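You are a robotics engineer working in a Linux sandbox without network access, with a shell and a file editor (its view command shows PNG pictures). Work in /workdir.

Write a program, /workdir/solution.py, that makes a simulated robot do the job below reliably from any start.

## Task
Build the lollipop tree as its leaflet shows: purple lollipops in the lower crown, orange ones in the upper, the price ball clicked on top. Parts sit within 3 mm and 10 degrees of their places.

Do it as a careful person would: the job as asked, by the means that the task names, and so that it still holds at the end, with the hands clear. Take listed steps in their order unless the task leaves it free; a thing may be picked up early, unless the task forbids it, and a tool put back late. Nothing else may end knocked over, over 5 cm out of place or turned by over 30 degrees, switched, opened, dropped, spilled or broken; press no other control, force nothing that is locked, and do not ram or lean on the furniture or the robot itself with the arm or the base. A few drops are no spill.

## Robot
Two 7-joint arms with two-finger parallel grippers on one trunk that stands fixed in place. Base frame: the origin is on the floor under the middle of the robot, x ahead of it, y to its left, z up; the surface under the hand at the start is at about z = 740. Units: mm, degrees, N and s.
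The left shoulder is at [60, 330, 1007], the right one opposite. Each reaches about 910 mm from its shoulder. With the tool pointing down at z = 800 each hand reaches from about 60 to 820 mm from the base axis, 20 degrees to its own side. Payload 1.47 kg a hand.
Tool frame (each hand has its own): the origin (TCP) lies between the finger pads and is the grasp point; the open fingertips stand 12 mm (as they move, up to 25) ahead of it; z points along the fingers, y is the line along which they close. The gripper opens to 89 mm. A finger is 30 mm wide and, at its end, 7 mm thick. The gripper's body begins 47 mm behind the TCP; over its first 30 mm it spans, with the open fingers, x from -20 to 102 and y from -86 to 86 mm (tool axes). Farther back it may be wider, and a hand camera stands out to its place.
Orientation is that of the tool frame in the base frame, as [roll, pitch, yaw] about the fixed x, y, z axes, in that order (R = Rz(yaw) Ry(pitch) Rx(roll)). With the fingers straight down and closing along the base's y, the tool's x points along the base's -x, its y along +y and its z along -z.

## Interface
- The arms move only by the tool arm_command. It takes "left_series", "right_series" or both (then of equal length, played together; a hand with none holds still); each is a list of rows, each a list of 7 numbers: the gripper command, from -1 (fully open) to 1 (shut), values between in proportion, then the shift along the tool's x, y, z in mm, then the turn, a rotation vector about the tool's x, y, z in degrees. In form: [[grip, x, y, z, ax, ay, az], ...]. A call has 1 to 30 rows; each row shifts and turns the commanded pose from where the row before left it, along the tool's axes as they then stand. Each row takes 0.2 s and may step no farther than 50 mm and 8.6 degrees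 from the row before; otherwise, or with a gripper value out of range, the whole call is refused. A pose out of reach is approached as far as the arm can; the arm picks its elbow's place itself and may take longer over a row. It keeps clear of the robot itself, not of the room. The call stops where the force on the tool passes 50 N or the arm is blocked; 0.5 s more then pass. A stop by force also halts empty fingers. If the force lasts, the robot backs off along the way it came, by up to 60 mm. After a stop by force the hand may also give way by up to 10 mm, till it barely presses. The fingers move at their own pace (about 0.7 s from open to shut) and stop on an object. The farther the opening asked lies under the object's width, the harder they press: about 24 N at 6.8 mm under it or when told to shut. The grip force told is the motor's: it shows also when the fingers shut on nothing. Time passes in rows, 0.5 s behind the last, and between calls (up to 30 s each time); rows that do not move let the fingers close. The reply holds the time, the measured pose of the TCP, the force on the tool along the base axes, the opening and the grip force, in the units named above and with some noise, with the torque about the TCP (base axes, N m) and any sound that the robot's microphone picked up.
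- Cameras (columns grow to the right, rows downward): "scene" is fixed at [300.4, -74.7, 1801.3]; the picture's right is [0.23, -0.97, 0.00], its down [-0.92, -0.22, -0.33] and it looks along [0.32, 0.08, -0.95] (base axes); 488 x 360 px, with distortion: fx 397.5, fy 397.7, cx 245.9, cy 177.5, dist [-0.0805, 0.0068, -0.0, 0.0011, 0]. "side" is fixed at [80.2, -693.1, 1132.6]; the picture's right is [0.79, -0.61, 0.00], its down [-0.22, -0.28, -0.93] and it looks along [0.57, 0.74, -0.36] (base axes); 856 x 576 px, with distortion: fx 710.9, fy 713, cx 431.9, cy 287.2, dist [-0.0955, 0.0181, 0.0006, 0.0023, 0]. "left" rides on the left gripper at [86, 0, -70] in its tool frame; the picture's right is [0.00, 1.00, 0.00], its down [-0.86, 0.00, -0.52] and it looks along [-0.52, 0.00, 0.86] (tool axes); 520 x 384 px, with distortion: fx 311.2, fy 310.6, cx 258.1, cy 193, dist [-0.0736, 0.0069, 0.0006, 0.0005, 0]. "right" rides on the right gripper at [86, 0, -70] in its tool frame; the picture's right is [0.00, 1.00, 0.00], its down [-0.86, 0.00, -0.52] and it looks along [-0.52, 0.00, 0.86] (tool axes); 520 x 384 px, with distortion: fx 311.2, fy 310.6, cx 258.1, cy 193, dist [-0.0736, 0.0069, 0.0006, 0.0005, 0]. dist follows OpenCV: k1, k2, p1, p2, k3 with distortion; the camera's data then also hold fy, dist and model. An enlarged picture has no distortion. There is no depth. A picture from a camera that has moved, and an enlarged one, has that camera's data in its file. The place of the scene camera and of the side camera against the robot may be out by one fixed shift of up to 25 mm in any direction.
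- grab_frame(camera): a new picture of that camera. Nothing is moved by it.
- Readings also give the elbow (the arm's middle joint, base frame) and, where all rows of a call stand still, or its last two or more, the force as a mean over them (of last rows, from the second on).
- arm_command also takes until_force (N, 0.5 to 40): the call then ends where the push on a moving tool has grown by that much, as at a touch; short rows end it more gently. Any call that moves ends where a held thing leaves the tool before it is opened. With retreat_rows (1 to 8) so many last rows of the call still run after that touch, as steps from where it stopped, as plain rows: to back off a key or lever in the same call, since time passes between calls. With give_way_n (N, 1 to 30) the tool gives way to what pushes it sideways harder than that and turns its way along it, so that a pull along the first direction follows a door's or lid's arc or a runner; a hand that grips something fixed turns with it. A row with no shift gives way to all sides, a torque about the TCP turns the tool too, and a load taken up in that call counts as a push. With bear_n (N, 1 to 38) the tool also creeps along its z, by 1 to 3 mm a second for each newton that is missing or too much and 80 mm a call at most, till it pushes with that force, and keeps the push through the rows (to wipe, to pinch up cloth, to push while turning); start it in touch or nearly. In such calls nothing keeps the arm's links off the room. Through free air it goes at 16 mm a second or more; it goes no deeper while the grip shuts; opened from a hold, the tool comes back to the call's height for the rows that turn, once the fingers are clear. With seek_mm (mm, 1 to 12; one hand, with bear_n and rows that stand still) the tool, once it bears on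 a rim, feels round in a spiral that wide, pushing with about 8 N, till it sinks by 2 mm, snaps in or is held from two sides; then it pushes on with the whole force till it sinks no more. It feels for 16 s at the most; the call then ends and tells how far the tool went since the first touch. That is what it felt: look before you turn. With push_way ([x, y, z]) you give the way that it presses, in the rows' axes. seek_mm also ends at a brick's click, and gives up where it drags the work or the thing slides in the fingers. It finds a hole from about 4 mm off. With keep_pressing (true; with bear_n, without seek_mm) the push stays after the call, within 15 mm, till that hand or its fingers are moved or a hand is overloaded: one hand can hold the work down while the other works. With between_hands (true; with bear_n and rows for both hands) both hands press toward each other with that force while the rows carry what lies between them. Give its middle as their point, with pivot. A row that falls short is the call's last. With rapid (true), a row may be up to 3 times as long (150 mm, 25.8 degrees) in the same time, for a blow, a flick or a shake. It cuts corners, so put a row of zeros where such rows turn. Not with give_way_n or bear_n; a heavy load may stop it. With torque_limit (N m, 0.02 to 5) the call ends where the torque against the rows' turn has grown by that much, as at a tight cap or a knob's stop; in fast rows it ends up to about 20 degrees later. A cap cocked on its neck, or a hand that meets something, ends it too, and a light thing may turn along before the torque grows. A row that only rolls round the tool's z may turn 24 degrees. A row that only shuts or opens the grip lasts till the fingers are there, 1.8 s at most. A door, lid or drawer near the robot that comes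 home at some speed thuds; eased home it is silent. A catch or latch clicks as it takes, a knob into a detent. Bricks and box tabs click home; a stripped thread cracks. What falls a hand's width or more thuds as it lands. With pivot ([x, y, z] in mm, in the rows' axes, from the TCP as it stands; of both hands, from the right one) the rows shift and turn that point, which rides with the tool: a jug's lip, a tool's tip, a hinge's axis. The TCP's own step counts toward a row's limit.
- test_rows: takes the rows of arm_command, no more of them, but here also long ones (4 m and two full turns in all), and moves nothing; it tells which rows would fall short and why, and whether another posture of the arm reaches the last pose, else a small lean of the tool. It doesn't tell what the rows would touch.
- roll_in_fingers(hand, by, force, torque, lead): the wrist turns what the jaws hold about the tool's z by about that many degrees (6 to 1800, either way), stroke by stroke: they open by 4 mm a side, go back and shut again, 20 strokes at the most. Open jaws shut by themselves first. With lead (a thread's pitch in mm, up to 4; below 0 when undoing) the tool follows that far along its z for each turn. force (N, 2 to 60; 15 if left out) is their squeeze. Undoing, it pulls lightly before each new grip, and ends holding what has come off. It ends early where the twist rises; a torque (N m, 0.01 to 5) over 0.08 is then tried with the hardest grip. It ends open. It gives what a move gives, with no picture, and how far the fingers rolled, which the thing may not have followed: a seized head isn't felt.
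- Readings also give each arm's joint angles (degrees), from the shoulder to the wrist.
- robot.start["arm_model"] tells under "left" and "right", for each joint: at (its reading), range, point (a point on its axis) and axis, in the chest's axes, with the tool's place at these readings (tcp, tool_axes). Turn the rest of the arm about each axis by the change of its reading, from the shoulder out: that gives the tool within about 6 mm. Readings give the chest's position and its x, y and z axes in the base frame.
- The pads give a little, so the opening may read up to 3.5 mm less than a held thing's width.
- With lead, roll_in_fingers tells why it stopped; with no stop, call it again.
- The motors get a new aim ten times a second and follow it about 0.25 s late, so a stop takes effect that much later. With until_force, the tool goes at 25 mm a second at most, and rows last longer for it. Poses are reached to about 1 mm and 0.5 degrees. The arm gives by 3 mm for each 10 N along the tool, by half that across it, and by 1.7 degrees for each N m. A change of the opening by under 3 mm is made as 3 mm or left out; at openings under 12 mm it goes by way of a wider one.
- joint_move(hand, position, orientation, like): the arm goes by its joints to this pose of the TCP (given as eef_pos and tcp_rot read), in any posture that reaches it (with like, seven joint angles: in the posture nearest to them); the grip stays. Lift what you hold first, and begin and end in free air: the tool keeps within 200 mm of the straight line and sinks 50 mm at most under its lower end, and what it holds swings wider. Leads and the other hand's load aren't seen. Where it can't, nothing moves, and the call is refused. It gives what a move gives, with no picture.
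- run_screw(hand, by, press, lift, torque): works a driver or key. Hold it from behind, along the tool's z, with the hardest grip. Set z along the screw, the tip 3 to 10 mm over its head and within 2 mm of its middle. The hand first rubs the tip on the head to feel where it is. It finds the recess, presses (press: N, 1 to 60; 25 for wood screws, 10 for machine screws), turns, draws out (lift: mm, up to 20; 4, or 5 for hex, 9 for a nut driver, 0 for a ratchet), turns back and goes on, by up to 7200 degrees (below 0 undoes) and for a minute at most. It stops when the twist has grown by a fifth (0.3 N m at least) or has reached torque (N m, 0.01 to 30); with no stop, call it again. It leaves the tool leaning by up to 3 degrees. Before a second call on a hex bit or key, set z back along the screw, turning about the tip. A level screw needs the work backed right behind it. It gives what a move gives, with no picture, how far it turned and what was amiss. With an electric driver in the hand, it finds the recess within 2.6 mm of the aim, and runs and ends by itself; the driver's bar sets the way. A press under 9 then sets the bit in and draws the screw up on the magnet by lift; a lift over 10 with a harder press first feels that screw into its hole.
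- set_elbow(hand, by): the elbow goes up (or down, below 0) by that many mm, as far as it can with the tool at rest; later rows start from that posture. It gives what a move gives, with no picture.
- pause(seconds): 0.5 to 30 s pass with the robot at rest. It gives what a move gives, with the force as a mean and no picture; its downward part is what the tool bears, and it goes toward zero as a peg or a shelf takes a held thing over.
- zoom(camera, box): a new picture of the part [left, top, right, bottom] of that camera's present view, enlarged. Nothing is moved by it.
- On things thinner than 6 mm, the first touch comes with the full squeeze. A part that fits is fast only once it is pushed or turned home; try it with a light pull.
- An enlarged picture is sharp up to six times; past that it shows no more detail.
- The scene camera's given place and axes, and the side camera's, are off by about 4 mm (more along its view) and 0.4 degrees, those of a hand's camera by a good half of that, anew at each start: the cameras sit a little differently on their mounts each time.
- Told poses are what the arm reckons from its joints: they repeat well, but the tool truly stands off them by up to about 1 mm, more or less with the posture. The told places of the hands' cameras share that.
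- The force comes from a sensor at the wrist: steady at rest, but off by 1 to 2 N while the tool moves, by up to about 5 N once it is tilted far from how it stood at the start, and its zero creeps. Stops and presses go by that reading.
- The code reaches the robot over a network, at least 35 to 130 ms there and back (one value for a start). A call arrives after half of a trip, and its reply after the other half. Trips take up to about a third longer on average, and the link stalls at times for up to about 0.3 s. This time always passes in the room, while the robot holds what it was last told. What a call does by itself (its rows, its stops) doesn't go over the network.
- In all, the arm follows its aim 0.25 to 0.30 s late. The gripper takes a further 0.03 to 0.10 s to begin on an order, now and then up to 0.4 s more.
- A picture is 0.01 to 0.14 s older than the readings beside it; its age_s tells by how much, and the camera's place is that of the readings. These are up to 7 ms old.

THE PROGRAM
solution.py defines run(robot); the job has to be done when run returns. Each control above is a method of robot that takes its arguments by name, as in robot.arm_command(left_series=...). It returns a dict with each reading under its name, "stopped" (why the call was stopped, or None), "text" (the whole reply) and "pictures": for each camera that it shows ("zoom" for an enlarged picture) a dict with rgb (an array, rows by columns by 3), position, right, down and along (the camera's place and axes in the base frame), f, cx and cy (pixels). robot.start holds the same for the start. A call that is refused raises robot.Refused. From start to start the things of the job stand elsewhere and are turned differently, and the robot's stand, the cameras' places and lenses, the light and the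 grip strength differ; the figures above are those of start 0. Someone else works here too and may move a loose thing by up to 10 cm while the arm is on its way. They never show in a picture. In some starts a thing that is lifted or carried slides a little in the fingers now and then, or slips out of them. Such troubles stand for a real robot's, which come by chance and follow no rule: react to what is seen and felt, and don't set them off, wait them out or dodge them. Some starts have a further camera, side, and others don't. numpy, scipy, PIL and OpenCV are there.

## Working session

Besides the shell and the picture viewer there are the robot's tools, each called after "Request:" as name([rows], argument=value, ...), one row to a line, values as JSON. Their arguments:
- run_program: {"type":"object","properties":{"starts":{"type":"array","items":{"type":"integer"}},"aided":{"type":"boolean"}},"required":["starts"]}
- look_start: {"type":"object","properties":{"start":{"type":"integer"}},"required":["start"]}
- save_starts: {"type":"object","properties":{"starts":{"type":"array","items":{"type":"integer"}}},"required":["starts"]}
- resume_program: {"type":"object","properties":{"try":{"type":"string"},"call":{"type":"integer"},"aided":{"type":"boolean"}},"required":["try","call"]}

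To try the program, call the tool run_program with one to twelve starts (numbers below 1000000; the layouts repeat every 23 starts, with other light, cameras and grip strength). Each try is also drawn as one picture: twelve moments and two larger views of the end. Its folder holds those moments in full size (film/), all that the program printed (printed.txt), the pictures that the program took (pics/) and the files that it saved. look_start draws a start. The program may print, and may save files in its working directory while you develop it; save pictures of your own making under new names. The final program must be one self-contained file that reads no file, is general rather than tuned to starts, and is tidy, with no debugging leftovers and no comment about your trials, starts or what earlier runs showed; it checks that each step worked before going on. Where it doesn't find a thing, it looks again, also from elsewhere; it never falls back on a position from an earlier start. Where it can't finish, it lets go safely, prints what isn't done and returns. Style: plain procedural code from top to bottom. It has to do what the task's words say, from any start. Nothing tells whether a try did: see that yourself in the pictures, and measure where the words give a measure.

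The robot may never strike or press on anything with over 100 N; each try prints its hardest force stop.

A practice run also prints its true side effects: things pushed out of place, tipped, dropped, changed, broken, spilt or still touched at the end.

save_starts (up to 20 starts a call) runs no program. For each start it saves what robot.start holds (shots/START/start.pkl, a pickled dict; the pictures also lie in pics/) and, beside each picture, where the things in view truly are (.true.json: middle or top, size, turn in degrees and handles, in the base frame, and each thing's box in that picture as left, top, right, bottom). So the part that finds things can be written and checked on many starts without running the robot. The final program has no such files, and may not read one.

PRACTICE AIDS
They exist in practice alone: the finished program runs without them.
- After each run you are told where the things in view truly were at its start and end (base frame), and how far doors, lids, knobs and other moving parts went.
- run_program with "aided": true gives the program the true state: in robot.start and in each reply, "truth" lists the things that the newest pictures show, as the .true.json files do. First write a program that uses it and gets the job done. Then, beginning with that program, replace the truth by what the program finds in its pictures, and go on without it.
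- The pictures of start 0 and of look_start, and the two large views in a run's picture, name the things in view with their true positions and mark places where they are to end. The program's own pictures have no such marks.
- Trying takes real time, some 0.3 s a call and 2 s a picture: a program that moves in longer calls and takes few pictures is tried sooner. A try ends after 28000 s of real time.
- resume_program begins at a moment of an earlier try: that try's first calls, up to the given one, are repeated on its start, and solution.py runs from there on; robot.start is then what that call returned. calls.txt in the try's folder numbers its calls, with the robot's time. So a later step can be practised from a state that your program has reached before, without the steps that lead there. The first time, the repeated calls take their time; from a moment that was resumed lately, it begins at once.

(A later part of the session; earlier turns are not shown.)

Request:
run_program(starts=[94,95,96,97,99,103,104,105,106,107,113,114], aided=false)

```text
start 94: the program ran to its end; ended at 797 s after 551 calls; force stops 0; side effects: none; picture: runs/033_start94/film.png
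truly, at the start (base frame, mm): black tree stand middle [575.0, 60.0, 817.0], turned -90.0 degrees; wide crown middle [673.0, 224.0, 761.0], turned 91.0 degrees; lollipop middle [595.0, 228.0, 748.0], turned 0.0 degrees; lollipop middle [388.0, 431.0, 748.0], turned -7.0 degrees; lollipop middle [371.0, 236.0, 748.0], turned -7.0 degrees; lollipop middle [651.0, 116.0, 748.0], turned 11.0 degrees; lollipop middle [426.0, -77.0, 748.0], turned -175.0 degrees; narrow crown middle [407.0, 53.0, 761.0], turned 61.0 degrees; lollipop middle [711.0, 73.0, 748.0], turned 21.0 degrees; lollipop middle [475.0, 521.0, 748.0], turned 129.0 degrees; lollipop middle [708.0, -194.0, 748.0], turned -103.0 degrees; lollipop middle [450.0, -209.0, 748.0], turned -178.0 degrees; lollipop middle [730.0, -52.0, 748.0], turned 115.0 degrees; white spacer middle [432.0, 337.0, 755.0], turned -8.0 degrees; red price ball middle [380.0, -175.0, 764.0], turned -129.0 degrees; wooden lollipop rack middle [540.0, -185.0, 756.0], turned -90.0 degrees
truly, at the end (base frame, mm): black tree stand middle [575.0, 60.0, 817.0], turned -90.0 degrees; wide crown middle [578.0, 64.0, 781.0], turned 53.0 degrees; lollipop middle [519.0, 42.0, 805.0], turned 33.0 degrees; lollipop middle [575.0, 1.0, 805.0], turned 145.0 degrees; lollipop middle [541.0, 108.0, 805.0], turned 110.0 degrees; lollipop middle [610.0, 108.0, 805.0], turned -12.0 degrees; lollipop middle [631.0, 42.0, 805.0], turned -3.0 degrees; narrow crown middle [573.0, 58.0, 853.0], turned 53.0 degrees; lollipop middle [552.0, 28.0, 883.0], turned -8.0 degrees; lollipop middle [575.0, 100.0, 883.0], turned 174.0 degrees; lollipop middle [598.0, 28.0, 883.0], turned -150.0 degrees; lollipop middle [613.0, 72.0, 883.0], turned -28.0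 degrees; lollipop middle [538.0, 73.0, 883.0], turned 36.0 degrees; white spacer middle [575.0, 60.0, 817.0], turned -19.0 degrees; red price ball middle [575.0, 60.0, 906.0], turned -100.0 degrees; wooden lollipop rack middle [540.0, 305.0, 756.0], turned -90.0 degrees
The tree is built.

start 95: the program ran to its end; ended at 670 s after 523 calls; force stops 0; side effects: none; picture: runs/033_start95/film.png
truly, at the start (base frame, mm): black tree stand middle [625.0, 160.0, 817.0], turned -90.0 degrees; wide crown middle [388.0, 427.0, 761.0], turned 162.0 degrees; lollipop middle [681.0, 434.0, 748.0], turned 70.0 degrees; lollipop middle [811.0, 424.0, 748.0], turned -14.0 degrees; lollipop middle [647.0, 605.0, 748.0], turned -16.0 degrees; lollipop middle [458.0, 6.0, 748.0], turned 91.0 degrees; lollipop middle [487.0, -239.0, 748.0], turned 167.0 degrees; narrow crown middle [751.0, 140.0, 761.0], turned -165.0 degrees; lollipop middle [502.0, 608.0, 748.0], turned -121.0 degrees; lollipop middle [673.0, 5.0, 748.0], turned 170.0 degrees; lollipop middle [699.0, 315.0, 748.0], turned -152.0 degrees; lollipop middle [498.0, 177.0, 748.0], turned -113.0 degrees; lollipop middle [424.0, -125.0, 748.0], turned 135.0 degrees; white spacer middle [884.0, 478.0, 755.0], turned 7.0 degrees; red price ball middle [854.0, -130.0, 757.0], turned -53.0 degrees; wooden lollipop rack middle [590.0, -85.0, 756.0], turned -90.0 degrees
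truly, at the end (base frame, mm): black tree stand middle [625.0, 160.0, 817.0], turned -90.0 degrees; wide crown middle [622.0, 159.0, 781.0], turned -162.0 degrees; lollipop middle [591.0, 208.0, 805.0], turned -24.0 degrees; lollipop middle [569.0, 142.0, 805.0], turned -132.0 degrees; lollipop middle [660.0, 208.0, 805.0], turned 70.0 degrees; lollipop middle [682.0, 142.0, 805.0], turned 146.0 degrees; lollipop middle [626.0, 101.0, 805.0], turned 145.0 degrees; narrow crown middle [629.0, 161.0, 853.0], turned -162.0 degrees; lollipop middle [649.0, 128.0, 883.0], turned 152.0 degrees; lollipop middle [588.0, 172.0, 883.0], turned 89.0 degrees; lollipop middle [625.0, 199.0, 883.0], turned 175.0 degrees; lollipop middle [663.0, 172.0, 883.0], turned 112.0 degrees; lollipop middle [603.0, 128.0, 883.0], turned 146.0 degrees; white spacer middle [626.0, 160.0, 817.0], turned -90.0 degrees; red price ball middle [625.0, 160.0, 906.0], turned -95.0 degrees; thick gum packet middle [591.0, -491.0, 758.0], turned 0.0 degrees
The tree is built.

start 96: the program ran to its end; ended at 1009 s after 698 calls; force stops 0; side effects: none; picture: runs/033_start96/film.png
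truly, at the start (base frame, mm): black tree stand middle [575.0, 60.0, 817.0], turned -90.0 degrees; wide crown middle [405.0, 384.0, 761.0], turned 76.0 degrees; lollipop middle [715.0, 90.0, 748.0], turned -114.0 degrees; lollipop middle [751.0, 287.0, 754.0], turned -117.0 degrees; lollipop middle [428.0, 196.0, 748.0], turned -98.0 degrees; lollipop middle [722.0, -143.0, 748.0], turned -145.0 degrees; lollipop middle [637.0, -184.0, 748.0], turned -125.0 degrees; narrow crown middle [706.0, -23.0, 761.0], turned -105.0 degrees; lollipop middle [444.0, 54.0, 748.0], turned -25.0 degrees; lollipop middle [599.0, -89.0, 748.0], turned 36.0 degrees; lollipop middle [452.0, -59.0, 748.0], turned -9.0 degrees; lollipop middle [583.0, -228.0, 748.0], turned 176.0 degrees; lollipop middle [789.0, -264.0, 748.0], turned -167.0 degrees; white spacer middle [505.0, 538.0, 755.0], turned -93.0 degrees; red price ball middle [457.0, -405.0, 764.0], turned -156.0 degrees; wooden lollipop rack middle [540.0, -185.0, 756.0], turned -90.0 degrees
truly, at the end (base frame, mm): black tree stand middle [575.0, 60.0, 817.0], turned -90.0 degrees; wide crown middle [571.0, 59.0, 781.0], turned -162.0 degrees; lollipop middle [632.0, 42.0, 805.0], turned 12.0 degrees; lollipop middle [610.0, 108.0, 805.0], turned 24.0 degrees; lollipop middle [575.0, 1.0, 805.0], turned 120.0 degrees; lollipop middle [541.0, 108.0, 805.0], turned 110.0 degrees; lollipop middle [519.0, 42.0, 805.0], turned -178.0 degrees; narrow crown middle [575.0, 63.0, 853.0], turned -90.0 degrees; lollipop middle [613.0, 73.0, 883.0], turned 97.0 degrees; lollipop middle [598.0, 28.0, 883.0], turned 39.0 degrees; lollipop middle [576.0, 100.0, 883.0], turned -93.0 degrees; lollipop middle [538.0, 73.0, 883.0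], turned 124.0 degrees; lollipop middle [552.0, 28.0, 883.0], turned 66.0 degrees; white spacer middle [575.0, 60.0, 817.0], turned -18.0 degrees; red price ball middle [575.0, 60.0, 906.0], turned 56.0 degrees; wooden lollipop rack middle [540.0, 305.0, 756.0], turned -90.0 degrees
Trying again: the fingers didn't close on the purple lollipop
Trying again: the purple lollipop isn't seen in its seat
Trying again: the orange lollipop slipped out of the fingers
Trying again: the orange lollipop can't be taken as planned
Trying again: the orange lollipop can't be taken as planned
The tree is built.

start 97: the program ran to its end; ended at 773 s after 541 calls; force stops 0; side effects: none; picture: runs/033_start97/film.png
truly, at the start (base frame, mm): black tree stand middle [691.0, -58.0, 817.0], turned 166.0 degrees; wide crown middle [755.0, 364.0, 761.0], turned 67.0 degrees; lollipop middle [700.0, 184.0, 748.0], turned -51.0 degrees; lollipop middle [436.0, 235.0, 748.0], turned 53.0 degrees; lollipop middle [601.0, 101.0, 748.0], turned 168.0 degrees; lollipop middle [507.0, -162.0, 748.0], turned 159.0 degrees; lollipop middle [376.0, -230.0, 748.0], turned 33.0 degrees; narrow crown middle [685.0, -231.0, 761.0], turned -116.0 degrees; lollipop middle [728.0, 72.0, 748.0], turned -104.0 degrees; lollipop middle [357.0, 18.0, 748.0], turned 173.0 degrees; lollipop middle [632.0, -461.0, 748.0], turned -156.0 degrees; lollipop middle [537.0, -9.0, 748.0], turned 21.0 degrees; lollipop middle [862.0, -323.0, 748.0], turned 67.0 degrees; white spacer middle [627.0, 402.0, 755.0], turned 159.0 degrees; red price ball middle [470.0, -466.0, 764.0], turned -59.0 degrees; wooden lollipop rack middle [540.0, -285.0, 756.0], turned -90.0 degrees
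truly, at the end (base frame, mm): black tree stand middle [691.0, -58.0, 817.0], turned 166.0 degrees; wide crown middle [696.0, -56.0, 781.0], turned 22.0 degrees; lollipop middle [660.0, -107.0, 805.0], turned 87.0 degrees; lollipop middle [747.0, -35.0, 805.0], turned 38.0 degrees; lollipop middle [688.0, 1.0, 805.0], turned 159.0 degrees; lollipop middle [634.0, -43.0, 805.0], turned -44.0 degrees; lollipop middle [729.0, -103.0, 805.0], turned 159.0 degrees; narrow crown middle [693.0, -55.0, 853.0], turned -122.0 degrees; lollipop middle [712.0, -25.0, 883.0], turned 1.0 degrees; lollipop middle [730.0, -68.0, 883.0], turned 81.0 degrees; lollipop middle [694.0, -97.0, 883.0], turned -171.0 degrees; lollipop middle [666.0, -28.0, 883.0], turned 68.0 degrees; lollipop middle [655.0, -73.0, 883.0], turned 121.0 degrees; white spacer middle [692.0, -58.0, 817.0], turned 21.0 degrees; red price ball middle [691.0, -58.0, 906.0], turned 130.0 degrees; wooden lollipop rack middle [540.0, 205.0, 756.0], turned -90.0 degrees
The tree is built.

start 99: the program ran to its end; ended at 1237 s after 942 calls; force stops 0; side effects: none; picture: runs/033_start99/film.png
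truly, at the start (base frame, mm): black tree stand middle [493.0, 111.0, 817.0], turned -177.0 degrees; wide crown middle [716.0, 287.0, 761.0], turned -148.0 degrees; lollipop middle [406.0, 381.0, 748.0], turned 45.0 degrees; lollipop middle [656.0, 129.0, 748.0], turned 35.0 degrees; lollipop middle [406.0, 292.0, 748.0], turned 94.0 degrees; lollipop middle [652.0, -73.0, 748.0], turned 8.0 degrees; lollipop middle [793.0, -67.0, 748.0], turned -111.0 degrees; narrow crown middle [784.0, 157.0, 761.0], turned -105.0 degrees; lollipop middle [387.0, 402.0, 748.0], turned 68.0 degrees; lollipop middle [501.0, -35.0, 748.0], turned 39.0 degrees; lollipop middle [761.0, 43.0, 748.0], turned 165.0 degrees; lollipop middle [661.0, 24.0, 748.0], turned 70.0 degrees; lollipop middle [669.0, -195.0, 748.0], turned 15.0 degrees; white spacer middle [716.0, 409.0, 755.0], turned -8.0 degrees; red price ball middle [714.0, -333.0, 764.0], turned -71.0 degrees; wooden lollipop rack middle [607.0, -155.0, 756.0], turned -93.0 degrees
truly, at the end (base frame, mm): black tree stand middle [493.0, 111.0, 817.0], turned -177.0 degrees; wide crown middle [493.0, 107.0, 781.0], turned -104.0 degrees; lollipop middle [472.0, 166.0, 805.0], turned -84.0 degrees; lollipop middle [544.0, 80.0, 805.0], turned 118.0 degrees; lollipop middle [539.0, 149.0, 805.0], turned 10.0 degrees; lollipop middle [435.0, 108.0, 805.0], turned -147.0 degrees; lollipop middle [479.0, 54.0, 805.0], turned -49.0 degrees; narrow crown middle [494.0, 114.0, 853.0], turned -104.0 degrees; lollipop middle [503.0, 149.0, 883.0], turned 180.0 degrees; lollipop middle [533.0, 114.0, 883.0], turned -23.0 degrees; lollipop middle [460.0, 132.0, 883.0], turned 18.0 degrees; lollipop middle [463.0, 86.0, 883.0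], turned 89.0 degrees; lollipop middle [508.0, 75.0, 883.0], turned 77.0 degrees; white spacer middle [494.0, 111.0, 817.0], turned 40.0 degrees; red price ball middle [750.0, -416.0, 760.0], turned -86.0 degrees; thick gum packet middle [591.0, -541.0, 758.0], turned 0.0 degrees
Trying again: the price ball slipped out of the fingers
Trying again: the fingers didn't close on the price ball
Trying again: the orange lollipop slipped out of the fingers
Trying again: the fingers didn't close on the price ball
Trying again: the fingers didn't close on the price ball
Trying again: the fingers didn't close on the price ball
Trying again: the fingers didn't close on the price ball
Trying again: the fingers didn't close on the price ball
Trying again: the fingers didn't close on the price ball
Trying again: the fingers didn't close on the price ball
Trying again: the fingers didn't close on the price ball
Trying again: the fingers didn't close on the price ball
Trying again: the fingers didn't close on the price ball
Trying again: the fingers didn't close on the price ball
Trying again: the fingers didn't close on the price ball
Not done: the last check of the tree

start 103: the program ran to its end; ended at 824 s after 561 calls; force stops 0; side effects: none; picture: runs/033_start103/film.png
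truly, at the start (base frame, mm): black tree stand middle [613.0, -49.0, 817.0], turned 120.0 degrees; wide crown middle [676.0, 158.0, 761.0], turned -1.0 degrees; lollipop middle [744.0, 274.0, 748.0], turned 164.0 degrees; lollipop middle [756.0, 62.0, 748.0], turned -11.0 degrees; lollipop middle [453.0, 82.0, 748.0], turned -144.0 degrees; lollipop middle [592.0, -276.0, 764.0], turned -21.0 degrees; lollipop middle [749.0, -201.0, 748.0], turned 13.0 degrees; narrow crown middle [655.0, -214.0, 761.0], turned -27.0 degrees; lollipop middle [399.0, 365.0, 748.0], turned -162.0 degrees; lollipop middle [590.0, 149.0, 748.0], turned 9.0 degrees; lollipop middle [480.0, -395.0, 748.0], turned 4.0 degrees; lollipop middle [452.0, -94.0, 748.0], turned 117.0 degrees; lollipop middle [389.0, -215.0, 748.0], turned 141.0 degrees; white spacer middle [670.0, 313.0, 755.0], turned 30.0 degrees; red price ball middle [422.0, -344.0, 764.0], turned 48.0 degrees; wooden lollipop rack middle [540.0, 205.0, 756.0], turned -90.0 degrees
truly, at the end (base frame, mm): black tree stand middle [613.0, -49.0, 817.0], turned 120.0 degrees; wide crown middle [611.0, -45.0, 781.0], turned 120.0 degrees; lollipop middle [607.0, -107.0, 805.0], turned 100.0 degrees; lollipop middle [555.0, -61.0, 805.0], turned -54.0 degrees; lollipop middle [667.0, -73.0, 805.0], turned 140.0 degrees; lollipop middle [653.0, -5.0, 805.0], turned 173.0 degrees; lollipop middle [584.0, 3.0, 805.0], turned 81.0 degrees; narrow crown middle [611.0, -48.0, 853.0], turned -24.0 degrees; lollipop middle [653.0, -41.0, 883.0], turned 107.0 degrees; lollipop middle [578.0, -33.0, 883.0], turned 115.0 degrees; lollipop middle [619.0, -10.0, 883.0], turned 179.0 degrees; lollipop middle [587.0, -78.0, 883.0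], turned -147.0 degrees; lollipop middle [633.0, -83.0, 883.0], turned 34.0 degrees; white spacer middle [614.0, -49.0, 817.0], turned -96.0 degrees; red price ball middle [613.0, -49.0, 906.0], turned 69.0 degrees; wooden lollipop rack middle [540.0, 205.0, 756.0], turned -90.0 degrees
The tree is built.

start 104: the program ran to its end; ended at 807 s after 566 calls; force stops 0; side effects: none; picture: runs/033_start104/film.png
truly, at the start (base frame, mm): black tree stand middle [543.0, -37.0, 817.0], turned -130.0 degrees; wide crown middle [711.0, -16.0, 761.0], turned -170.0 degrees; lollipop middle [329.0, 122.0, 748.0], turned -51.0 degrees; lollipop middle [473.0, 299.0, 748.0], turned -2.0 degrees; lollipop middle [600.0, 181.0, 748.0], turned 168.0 degrees; lollipop middle [712.0, -299.0, 748.0], turned 55.0 degrees; lollipop middle [343.0, -128.0, 748.0], turned -22.0 degrees; narrow crown middle [717.0, -195.0, 761.0], turned -57.0 degrees; lollipop middle [692.0, 341.0, 748.0], turned -130.0 degrees; lollipop middle [775.0, 286.0, 748.0], turned -176.0 degrees; lollipop middle [434.0, -390.0, 748.0], turned -44.0 degrees; lollipop middle [423.0, -265.0, 748.0], turned -46.0 degrees; lollipop middle [834.0, -348.0, 748.0], turned 152.0 degrees; white spacer middle [699.0, 73.0, 755.0], turned 142.0 degrees; red price ball middle [702.0, -111.0, 764.0], turned -86.0 degrees; wooden lollipop rack middle [540.0, -285.0, 756.0], turned -90.0 degrees
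truly, at the end (base frame, mm): black tree stand middle [543.0, -37.0, 817.0], turned -130.0 degrees; wide crown middle [540.0, -35.0, 781.0], turned 157.0 degrees; lollipop middle [574.0, -88.0, 805.0], turned 92.0 degrees; lollipop middle [601.0, -23.0, 805.0], turned 29.0 degrees; lollipop middle [548.0, 22.0, 805.0], turned 140.0 degrees; lollipop middle [489.0, -14.0, 805.0], turned 47.0 degrees; lollipop middle [505.0, -82.0, 805.0], turned 104.0 degrees; narrow crown middle [542.0, -35.0, 853.0], turned -59.0 degrees; lollipop middle [569.0, -7.0, 883.0], turned -36.0 degrees; lollipop middle [523.0, -4.0, 883.0], turned -18.0 degrees; lollipop middle [540.0, -76.0, 883.0], turned 23.0 degrees; lollipop middle [580.0, -53.0, 883.0], turned 72.0 degrees; lollipop middle [505.0, -46.0, 883.0], turned 142.0 degrees; white spacer middle [543.0, -37.0, 817.0], turned 85.0 degrees; red price ball middle [543.0, -37.0, 906.0], turned -90.0 degrees; wooden lollipop rack middle [540.0, 205.0, 756.0], turned -90.0 degrees
Trying again: the narrow crown slipped out of the fingers
The tree is built.

start 105: the program ran to its end; ended at 781 s after 560 calls; force stops 0; side effects: none; picture: runs/033_start105/film.png
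truly, at the start (base frame, mm): black tree stand middle [542.0, -14.0, 817.0], turned -179.0 degrees; wide crown middle [736.0, 255.0, 761.0], turned 65.0 degrees; lollipop middle [473.0, 153.0, 748.0], turned -114.0 degrees; lollipop middle [549.0, 431.0, 748.0], turned -49.0 degrees; lollipop middle [510.0, 238.0, 748.0], turned 179.0 degrees; lollipop middle [459.0, -276.0, 748.0], turned -11.0 degrees; lollipop middle [697.0, -48.0, 748.0], turned -81.0 degrees; narrow crown middle [744.0, -178.0, 761.0], turned 86.0 degrees; lollipop middle [712.0, 41.0, 748.0], turned 123.0 degrees; lollipop middle [695.0, 117.0, 748.0], turned -153.0 degrees; lollipop middle [742.0, -85.0, 748.0], turned -31.0 degrees; lollipop middle [805.0, -367.0, 748.0], turned -163.0 degrees; lollipop middle [413.0, -89.0, 748.0], turned 36.0 degrees; white spacer middle [795.0, 35.0, 755.0], turned 79.0 degrees; red price ball middle [716.0, -255.0, 764.0], turned 121.0 degrees; wooden lollipop rack middle [590.0, 255.0, 756.0], turned -90.0 degrees
truly, at the end (base frame, mm): black tree stand middle [542.0, -14.0, 817.0], turned -179.0 degrees; wide crown middle [538.0, -14.0, 781.0], turned -179.0 degrees; lollipop middle [591.0, -49.0, 805.0], turned 129.0 degrees; lollipop middle [590.0, 21.0, 805.0], turned 53.0 degrees; lollipop middle [525.0, -71.0, 805.0], turned 57.0 degrees; lollipop middle [524.0, 42.0, 805.0], turned 54.0 degrees; lollipop middle [483.0, -15.0, 805.0], turned 17.0 degrees; narrow crown middle [544.0, -17.0, 853.0], turned 109.0 degrees; lollipop middle [510.0, 8.0, 883.0], turned 25.0 degrees; lollipop middle [554.0, 23.0, 883.0], turned 158.0 degrees; lollipop middle [555.0, -52.0, 883.0], turned 171.0 degrees; lollipop middle [511.0, -38.0, 883.0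], turned -156.0 degrees; lollipop middle [582.0, -14.0, 883.0], turned 96.0 degrees; white spacer middle [543.0, -15.0, 817.0], turned 109.0 degrees; red price ball middle [542.0, -14.0, 906.0], turned -61.0 degrees; wooden lollipop rack middle [590.0, 255.0, 756.0], turned -90.0 degrees
Trying again: the purple lollipop can't be taken as planned
The tree is built.

start 106: the program ran to its end; ended at 829 s after 586 calls; force stops 0; side effects: none; picture: runs/033_start106/film.png
truly, at the start (base frame, mm): black tree stand middle [663.0, 75.0, 817.0], turned -106.0 degrees; wide crown middle [706.0, 239.0, 761.0], turned 157.0 degrees; lollipop middle [600.0, 512.0, 748.0], turned -42.0 degrees; lollipop middle [452.0, -30.0, 748.0], turned 146.0 degrees; lollipop middle [620.0, 386.0, 748.0], turned 23.0 degrees; lollipop middle [652.0, -84.0, 748.0], turned 134.0 degrees; lollipop middle [672.0, -341.0, 748.0], turned -42.0 degrees; narrow crown middle [335.0, -174.0, 761.0], turned -20.0 degrees; lollipop middle [749.0, 380.0, 748.0], turned 90.0 degrees; lollipop middle [509.0, 48.0, 748.0], turned 101.0 degrees; lollipop middle [419.0, 140.0, 748.0], turned 104.0 degrees; lollipop middle [453.0, -208.0, 748.0], turned 133.0 degrees; lollipop middle [450.0, -110.0, 748.0], turned 80.0 degrees; white spacer middle [507.0, 110.0, 755.0], turned 119.0 degrees; red price ball middle [834.0, -264.0, 764.0], turned 44.0 degrees; wooden lollipop rack middle [540.0, -185.0, 756.0], turned -90.0 degrees
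truly, at the end (base frame, mm): black tree stand middle [663.0, 75.0, 817.0], turned -106.0 degrees; wide crown middle [658.0, 76.0, 781.0], turned -178.0 degrees; lollipop middle [710.0, 112.0, 805.0], turned 22.0 degrees; lollipop middle [711.0, 42.0, 805.0], turned 175.0 degrees; lollipop middle [643.0, 131.0, 805.0], turned 126.0 degrees; lollipop middle [604.0, 74.0, 805.0], turned 178.0 degrees; lollipop middle [646.0, 19.0, 805.0], turned 44.0 degrees; narrow crown middle [660.0, 74.0, 853.0], turned 38.0 degrees; lollipop middle [632.0, 52.0, 883.0], turned 148.0 degrees; lollipop middle [630.0, 98.0, 883.0], turned 78.0 degrees; lollipop middle [674.0, 114.0, 883.0], turned 159.0 degrees; lollipop middle [702.0, 77.0, 883.0], turned 97.0 degrees; lollipop middle [676.0, 39.0, 883.0], turned 135.0 degrees; white spacer middle [663.0, 76.0, 817.0], turned 38.0 degrees; red price ball middle [663.0, 75.0, 906.0], turned 79.0 degrees; wooden lollipop rack middle [540.0, 305.0, 756.0], turned -90.0 degrees
Trying again: the orange lollipop can't be taken as planned
The tree is built.

start 107: the program ran to its end; ended at 691 s after 530 calls; force stops 0; side effects: none; picture: runs/033_start107/film.png
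truly, at the start (base frame, mm): black tree stand middle [672.0, -123.0, 817.0], turned -92.0 degrees; wide crown middle [439.0, 359.0, 761.0], turned -91.0 degrees; lollipop middle [451.0, 78.0, 748.0], turned -94.0 degrees; lollipop middle [723.0, 259.0, 748.0], turned 160.0 degrees; lollipop middle [679.0, 20.0, 748.0], turned 178.0 degrees; lollipop middle [473.0, -53.0, 748.0], turned -124.0 degrees; lollipop middle [403.0, -384.0, 748.0], turned 107.0 degrees; narrow crown middle [638.0, -281.0, 761.0], turned -87.0 degrees; lollipop middle [469.0, 211.0, 748.0], turned 1.0 degrees; lollipop middle [615.0, 205.0, 748.0], turned 111.0 degrees; lollipop middle [571.0, -37.0, 748.0], turned -163.0 degrees; lollipop middle [444.0, -245.0, 748.0], turned 170.0 degrees; lollipop middle [761.0, -256.0, 752.0], turned -56.0 degrees; white spacer middle [623.0, 109.0, 755.0], turned 131.0 degrees; red price ball middle [742.0, -364.0, 764.0], turned 172.0 degrees; wooden lollipop rack middle [540.0, -285.0, 756.0], turned -90.0 degrees
truly, at the end (base frame, mm): black tree stand middle [672.0, -123.0, 817.0], turned -92.0 degrees; wide crown middle [676.0, -124.0, 781.0], turned -20.0 degrees; lollipop middle [728.0, -143.0, 805.0], turned 131.0 degrees; lollipop middle [639.0, -74.0, 805.0], turned 154.0 degrees; lollipop middle [670.0, -182.0, 805.0], turned 72.0 degrees; lollipop middle [708.0, -76.0, 805.0], turned 68.0 degrees; lollipop middle [616.0, -140.0, 805.0], turned 32.0 degrees; narrow crown middle [672.0, -120.0, 853.0], turned -91.0 degrees; lollipop middle [694.0, -156.0, 883.0], turned 37.0 degrees; lollipop middle [648.0, -154.0, 883.0], turned 115.0 degrees; lollipop middle [710.0, -112.0, 883.0], turned 101.0 degrees; lollipop middle [635.0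, -110.0, 883.0], turned 110.0 degrees; lollipop middle [673.0, -84.0, 883.0], turned 38.0 degrees; white spacer middle [672.0, -123.0, 817.0], turned -20.0 degrees; red price ball middle [672.0, -123.0, 906.0], turned -158.0 degrees; wooden lollipop rack middle [540.0, 205.0, 756.0], turned -90.0 degrees
Trying again: the orange lollipop isn't seen in its seat
The tree is built.

start 113: the program ran to its end; ended at 1119 s after 731 calls; force stops 0; side effects: none; picture: runs/033_start113/film.png
truly, at the start (base frame, mm): black tree stand middle [475.0, 3.0, 817.0], turned -59.0 degrees; wide crown middle [720.0, 19.0, 761.0], turned 4.0 degrees; lollipop middle [626.0, 426.0, 748.0], turned 67.0 degrees; lollipop middle [651.0, 353.0, 748.0], turned -44.0 degrees; lollipop middle [762.0, 332.0, 748.0], turned -152.0 degrees; lollipop middle [436.0, -344.0, 748.0], turned -79.0 degrees; lollipop middle [616.0, -66.0, 748.0], turned 29.0 degrees; narrow crown middle [696.0, -223.0, 761.0], turned 36.0 degrees; lollipop middle [407.0, 142.0, 748.0], turned -156.0 degrees; lollipop middle [715.0, 159.0, 748.0], turned 172.0 degrees; lollipop middle [496.0, -357.0, 766.0], turned 87.0 degrees; lollipop middle [855.0, -242.0, 748.0], turned 134.0 degrees; lollipop middle [428.0, -190.0, 748.0], turned -179.0 degrees; white spacer middle [387.0, 278.0, 755.0], turned 87.0 degrees; red price ball middle [552.0, -418.0, 764.0], turned 93.0 degrees; wooden lollipop rack middle [540.0, -235.0, 756.0], turned -90.0 degrees
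truly, at the end (base frame, mm): black tree stand middle [475.0, 3.0, 817.0], turned -59.0 degrees; wide crown middle [479.0, 4.0, 781.0], turned 13.0 degrees; lollipop middle [505.0, -47.0, 805.0], turned 136.0 degrees; lollipop middle [533.0, 16.0, 805.0], turned 28.0 degrees; lollipop middle [436.0, -41.0, 805.0], turned 78.0 degrees; lollipop middle [421.0, 26.0, 805.0], turned 127.0 degrees; lollipop middle [480.0, 62.0, 805.0], turned 100.0 degrees; narrow crown middle [478.0, 2.0, 853.0], turned 156.0 degrees; lollipop middle [501.0, 33.0, 883.0], turned -158.0 degrees; lollipop middle [472.0, -36.0, 883.0], turned 169.0 degrees; lollipop middle [511.0, -13.0, 883.0], turned 38.0 degrees; lollipop middle [437.0, -5.0, 883.0], turned 39.0 degrees; lollipop middle [456.0, 37.0, 883.0], turned 70.0 degrees; white spacer middle [475.0, 3.0, 817.0], turned 85.0 degrees; red price ball middle [475.0, 3.0, 906.0], turned 147.0 degrees; wooden lollipop rack middle [540.0, 255.0, 756.0], turned -90.0 degrees
Trying again: the orange lollipop slipped out of the fingers
The tree is built.

start 114: the program ran to its end; ended at 843 s after 577 calls; force stops 0; side effects: none; picture: runs/033_start114/film.png
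truly, at the start (base frame, mm): black tree stand middle [589.0, 57.0, 817.0], turned -86.0 degrees; wide crown middle [805.0, 343.0, 761.0], turned 20.0 degrees; lollipop middle [496.0, 534.0, 748.0], turned 58.0 degrees; lollipop middle [601.0, 187.0, 748.0], turned 3.0 degrees; lollipop middle [428.0, 162.0, 748.0], turned 0.0 degrees; lollipop middle [701.0, 28.0, 748.0], turned -75.0 degrees; lollipop middle [690.0, -174.0, 748.0], turned 21.0 degrees; narrow crown middle [432.0, -10.0, 761.0], turned 79.0 degrees; lollipop middle [665.0, 491.0, 748.0], turned -21.0 degrees; lollipop middle [339.0, 203.0, 748.0], turned -162.0 degrees; lollipop middle [692.0, -140.0, 748.0], turned -165.0 degrees; lollipop middle [618.0, -167.0, 748.0], turned 109.0 degrees; lollipop middle [644.0, -61.0, 748.0], turned 69.0 degrees; white spacer middle [598.0, 476.0, 755.0], turned -3.0 degrees; red price ball middle [558.0, -376.0, 764.0], turned 65.0 degrees; wooden lollipop rack middle [540.0, -185.0, 756.0], turned -90.0 degrees
truly, at the end (base frame, mm): black tree stand middle [589.0, 57.0, 817.0], turned -86.0 degrees; wide crown middle [590.0, 53.0, 781.0], turned -86.0 degrees; lollipop middle [594.0, -2.0, 805.0], turned 109.0 degrees; lollipop middle [535.0, 35.0, 805.0], turned 37.0 degrees; lollipop middle [647.0, 43.0, 805.0], turned 15.0 degrees; lollipop middle [621.0, 107.0, 805.0], turned 42.0 degrees; lollipop middle [552.0, 103.0, 805.0], turned 100.0 degrees; narrow crown middle [589.0, 60.0, 853.0], turned -86.0 degrees; lollipop middle [626.0, 72.0, 883.0], turned 117.0 degrees; lollipop middle [614.0, 27.0, 883.0], turned -168.0 degrees; lollipop middle [568.0, 24.0, 883.0], turned -166.0 degrees; lollipop middle [587.0, 97.0, 883.0], turned 59.0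 degrees; lollipop middle [551.0, 67.0, 883.0], turned 48.0 degrees; white spacer middle [590.0, 57.0, 817.0], turned -86.0 degrees; red price ball middle [589.0, 57.0, 906.0], turned -161.0 degrees; wooden lollipop rack middle [540.0, 305.0, 756.0], turned -90.0 degrees
The tree is built.
```

View /workdir/runs/033_start99/film.png

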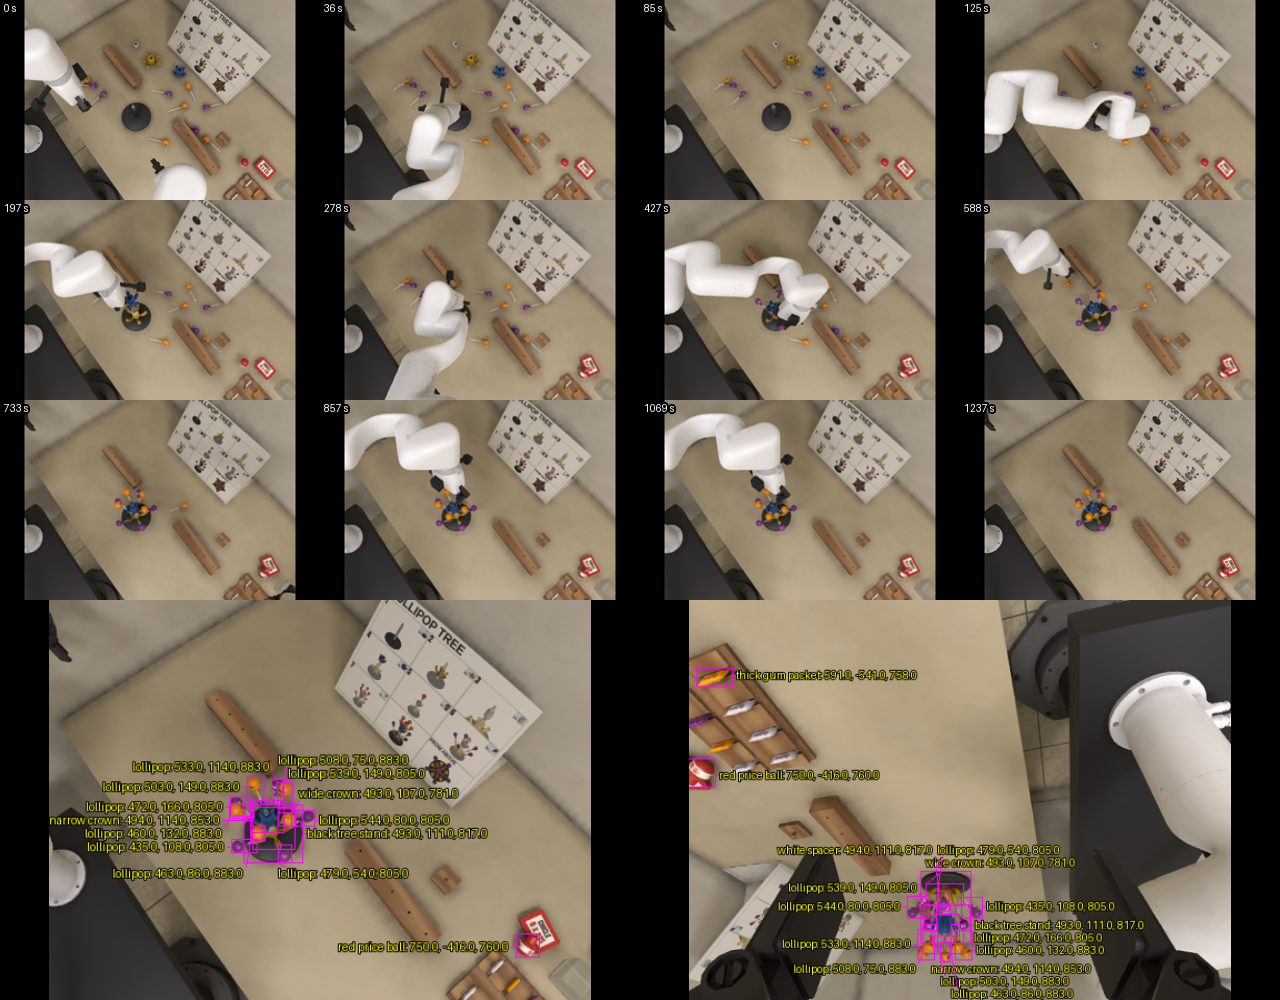

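```bash
cd /workdir; ls dev; ls runs/033_start99; ls runs/033_start99/pics | wc -l; sed -n 150,260p runs/033_start99/calls.txt | cut -c1-170
```

```text
S.py
collect.py
collect2.py
ed.py
hdr.py
hooks.py
hs.py
lib0.py
lib1.py
lib2.py
one.py
resume.py
sab.py
showshots.py
t1.py
t10.py
t11.py
t12.py
t13.py
t14.py
t15.py
t16.py
t17.py
t2.py
t20.py
t21.py
t22.py
t23.py
t24.py
t25.py
t26.py
t27.py
t28.py
t3.py
t30.py
t31.py
t32.py
t4.py
t5.py
t6.py
t7.py
t_prop.py
tp.py
tp2.py
x_depth.py
calls.txt
film
film.png
pics
printed.txt
solution.py
1002
150 214.7 s zoom
151 221.0 s joint_move
152 222.5 s arm_command
153 223.7 s arm_command
154 227.2 s joint_move
155 227.3 s zoom
156 230.8 s arm_command
157 233.4 s arm_command
158 236.9 s arm_command
159 238.5 s arm_command
160 241.2 s arm_command
161 241.4 s zoom
162 241.6 s grab_frame
163 244.2 s joint_move
164 246.9 s joint_move
165 248.7 s joint_move
166 250.9 s arm_command
167 253.9 s joint_move
168 254.1 s zoom
169 254.4 s zoom
170 254.7 s zoom
171 263.2 s joint_move
172 265.3 s joint_move
173 267.6 s joint_move
174 269.6 s arm_command
175 271.5 s arm_command
176 275.1 s arm_command
177 276.4 s arm_command
178 277.6 s arm_command
179 280.0 s arm_command
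180 283.7 s joint_move
181 285.7 s joint_move
182 286.9 s arm_command
183 288.0 s arm_command
184 290.0 s joint_move
185 290.1 s zoom
186 291.5 s arm_command
187 293.3 s arm_command
188 297.0 s arm_command
189 298.0 s arm_command
190 300.7 s arm_command
191 300.8 s zoom
192 304.7 s joint_move
193 305.8 s joint_move
194 305.9 s zoom
195 306.3 s zoom
196 306.5 s zoom
197 308.5 s arm_command
198 308.6 s zoom
199 309.0 s zoom
200 309.2 s zoom
201 310.2 s arm_command
202 316.2 s arm_command
203 316.4 s zoom
204 316.6 s zoom
205 317.8 s arm_command
206 319.7 s arm_command
207 319.8 s zoom
208 320.1 s zoom
209 322.5 s arm_command
210 324.2 s joint_move
211 325.8 s joint_move
212 325.9 s zoom
213 327.3 s arm_command
214 329.1 s arm_command
215 332.6 s arm_command
216 333.8 s arm_command
217 336.5 s arm_command
218 336.6 s zoom
219 340.4 s joint_move
220 341.9 s joint_move
221 342.0 s zoom
222 342.4 s zoom
223 342.6 s zoom
224 344.4 s arm_command
225 344.5 s zoom
226 345.2 s zoom
227 345.4 s zoom
228 346.4 s arm_command
229 352.3 s arm_command
230 352.4 s zoom
231 352.6 s zoom
232 354.3 s arm_command
233 354.5 s zoom
234 355.7 s arm_command
235 357.6 s arm_command
236 357.7 s zoom
237 357.9 s zoom
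238 360.1 s arm_command
239 362.6 s joint_move
240 364.6 s joint_move
241 364.7 s zoom
242 366.2 s arm_command
243 368.1 s arm_command
244 371.5 s arm_command
245 372.9 s arm_command
246 375.5 s arm_command
247 375.6 s zoom
248 381.1 s joint_move
249 381.2 s zoom
250 381.6 s zoom
251 381.8 s zoom
252 383.6 s arm_command
253 383.8 s zoom
254 384.2 s zoom
255 384.4 s zoom
256 385.4 s arm_command
257 391.2 s arm_command
258 391.3 s zoom
259 391.6 s zoom
260 392.8 s arm_command
```

```bash
cd /workdir && cat mont.py; cat dev/hooks.py; cat dev/resume.py; cat build.sh; ls runs/033_start99/pics | sed -n 170,215p | tr '\n' ' '
```

```text
import sys,glob
from PIL import Image, ImageDraw
def mont(files,out,cols=3,w=None):
    ims=[Image.open(f).convert('RGB') for f in files]
    if w: ims=[i.resize((w,int(i.height*w/i.width)),Image.LANCZOS) for i in ims]
    W=max(i.width for i in ims);H=max(i.height for i in ims)
    rows=(len(ims)+cols-1)//cols
    M=Image.new('RGB',(W*cols,H*rows))
    for k,i in enumerate(ims):
        M.paste(i,((k%cols)*W,(k//cols)*H))
        ImageDraw.Draw(M).text(((k%cols)*W+3,(k//cols)*H+3),files[k].split('/')[-1],fill=(0,255,0))
    M.save(out)
if __name__=='__main__':
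    mont(sys.argv[4:],sys.argv[1],int(sys.argv[2]),int(sys.argv[3]) or None)


import pickle, time, os, builtins
_D = {"n": 0, "clock": 0, "truth": [], "calls": 0}
def _fmt(a):
    if isinstance(a, np.ndarray) and a.ndim: return "[" + " ".join("%.1f" % v for v in a.ravel()) + "]"
    return "%.2f" % a if isinstance(a, (float, np.floating, np.ndarray)) else str(a)
def print(*a):
    builtins.print("%d" % _D["clock"], *a); trace("!!", *a)
def trace(*a, view=None, show=(), dump=None, **more):
    tag = ""
    os.makedirs("dbg", exist_ok=True)
    if view is not None:
        _D["n"] += 1; tag = " #%d" % _D["n"]
        vs = [dict({k: v[k] for k in ("told", "camera", "lens", "distortion", "fingers")}, colour=v["arm"]["table colour"], hand=v["arm"]["name"])
              for v in (view if isinstance(view, list) else [view])]
        pickle.dump(dict(label=a[0], views=vs, show=show, truth=_D["truth"], **more), open("dbg/%d.pkl" % _D["n"], "wb"))
    if dump is not None:
        pickle.dump(dict(dump, robot=None, holds={}), open("dbg/cell%d.pkl" % _D["calls"], "wb"))
    open("trace.txt", "a").write("%d/%d " % (_D["clock"], _D["calls"]) + " ".join(map(_fmt, a)) + tag + "\n")
def describe(plan):
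    if 'aside' in plan: return 'NUDGE %s %.1f' % (plan['arm']['name'], plan['cost'])
    t = plan['path'][-1]; h = inv(t) @ plan['part']['pose']
    return (f"{plan['arm']['name'][0]} {plan['onward'].__name__[5:].upper() + ' ' if plan['onward'] is not plan_seating else ''}c{plan['cost']:.1f} at {plan['part']['pose'][:2,3].astype(int)} w{plan['width']:.0f}/{plan['opening']:.0f} "
            f"a{np.degrees(np.arctan2(-h[0,2],-h[2,2])):.0f} sk{np.degrees(np.arcsin(h[1,2])):.0f} o{h[[0,2],3].round()} roll{np.degrees(np.arcsin(t[2,1])):.0f}")
def trace_truth(cell, part, seat):
    if "truth" not in cell["robot"].start: return
    T = [t for h in ("left", "right") for t in cell["robot"].grab_frame(camera=h)["truth"]]
    z = -35.4 if part["kind"] in CROWN_OF else -6.1 if part["kind"] == "price ball" else SHAPES[part["kind"]]["middle"][2]
    m = spot(seat, 0, 0, z)
    T = [t for t in T if part["kind"].split()[-1] in t["name"]]
    if T:
        t = min(T, key=lambda t: length(np.array(t["centre"]) - m))
        trace(" TRUTH", np.array(t["centre"]), t.get("tilt"), "off", (np.array(t["centre"]) - m) @ seat[:3, :3])
def trace_end(cell):
    trace("END", dump=cell)
    for arm in cell["arms"].values():
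        if cell["stand"]:
            v = look(cell, arm, place(cell["stand"]["pose"], turned([(70, 0), (95, 110), (60, 215)], 6)))
            cv2.imwrite("end_%s.jpg" % arm["name"], np.clip(v["image"][..., ::-1] * 150, 0, 255).astype(np.uint8))
class dev_wrap:
    def __init__(s, r): s.r = r; s.start = r.start; s.Refused = r.Refused
    def __getattr__(s, name):
        def call(**k):
            rep = getattr(s.r, name)(**k); _D["calls"] += 1
            _D["clock"] = rep.get("clock", _D["clock"]); _D["truth"] = rep.get("truth", _D["truth"])
            if rep.get("heard") or (rep.get("stopped") and "changed by as much" not in rep["stopped"]): trace("  <", name, (rep.get("stopped") or "")[:150], rep.get("heard") or "")
            return rep
        return call

# resume from a dumped cell: RESUME = path
_new_cell, _survey = new_cell, survey
def new_cell(robot):
    import base64, zlib
    cell = pickle.loads(zlib.decompress(base64.b64decode(RESUME))); cell["robot"] = robot
    robot.start = dict(robot.start, pictures={h: robot.grab_frame(camera=h)["pictures"][h] for h in ("left", "right")})
    take_readings(cell, robot.pause(seconds=0.5))
    return cell
def survey(cell): pass
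#!/bin/bash
# usage: build.sh [extra files appended]
cd /workdir; cat src/*.py "$@" > solution.py; cat src/*.py > dev/S.py
231_zoom.png 233_zoom.json 233_zoom.png 234_zoom.json 234_zoom.png 236_zoom.json 236_zoom.png 239_zoom.json 239_zoom.png 240_zoom.json 240_zoom.png 243_zoom.json 243_zoom.png 244_zoom.json 244_zoom.png 249_zoom.json 249_zoom.png 255_zoom.json 255_zoom.png 258_zoom.json 258_zoom.png 259_zoom.json 259_zoom.png 260_zoom.json 260_zoom.png 263_zoom.json 263_zoom.png 264_zoom.json 264_zoom.png 265_zoom.json 265_zoom.png 268_zoom.json 268_zoom.png 269_zoom.json 269_zoom.png 271_zoom.json 271_zoom.png 274_zoom.json 274_zoom.png 275_zoom.json 275_zoom.png 280_zoom.json 280_zoom.png 286_zoom.json 286_zoom.png 288_zoom.json 
```

```bash
cd /workdir && sed -n 125,180p runs/033_start99/calls.txt | tr '\n' ';'; echo; ls runs/033_start99/pics | grep png | sed -n 55,86p | tr '\n' ' '; cd runs/033_start99/pics; python3 /workdir/mont.py /tmp/m.png 5 300 $(ls *.png | awk -F_ '$1>=165 && $1<=222')
```

```text
125 176.8 s arm_command;126 181.1 s joint_move;127 181.2 s zoom;128 184.8 s arm_command;129 186.7 s arm_command;130 190.2 s arm_command;131 191.4 s arm_command;132 193.9 s arm_command;133 194.0 s zoom;134 196.3 s joint_move;135 196.4 s zoom;136 196.7 s zoom;137 196.9 s zoom;138 198.8 s arm_command;139 198.9 s zoom;140 199.2 s zoom;141 199.6 s zoom;142 200.6 s arm_command;143 205.2 s arm_command;144 209.5 s arm_command;145 210.7 s arm_command;146 210.9 s zoom;147 212.1 s arm_command;148 214.3 s arm_command;149 214.5 s zoom;150 214.7 s zoom;151 221.0 s joint_move;152 222.5 s arm_command;153 223.7 s arm_command;154 227.2 s joint_move;155 227.3 s zoom;156 230.8 s arm_command;157 233.4 s arm_command;158 236.9 s arm_command;159 238.5 s arm_command;160 241.2 s arm_command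;161 241.4 s zoom;162 241.6 s grab_frame;163 244.2 s joint_move;164 246.9 s joint_move;165 248.7 s joint_move;166 250.9 s arm_command;167 253.9 s joint_move;168 254.1 s zoom;169 254.4 s zoom;170 254.7 s zoom;171 263.2 s joint_move;172 265.3 s joint_move;173 267.6 s joint_move;174 269.6 s arm_command;175 271.5 s arm_command;176 275.1 s arm_command;177 276.4 s arm_command;178 277.6 s arm_command;179 280.0 s arm_command;180 283.7 s joint_move;
132_zoom.png 133_zoom.png 134_zoom.png 137_zoom.png 138_zoom.png 139_zoom.png 145_zoom.png 148_zoom.png 149_zoom.png 153_zoom.png 160_zoom.png 162_zoom.png 163_zoom.png 165_zoom.png 167_zoom.png 168_zoom.png 169_zoom.png 175_zoom.png 178_zoom.png 179_zoom.png 185_zoom.png 192_zoom.png 193_right.png 200_zoom.png 201_zoom.png 202_zoom.png 219_zoom.png 226_zoom.png 229_zoom.png 230_zoom.png 231_zoom.png 233_zoom.png 
```

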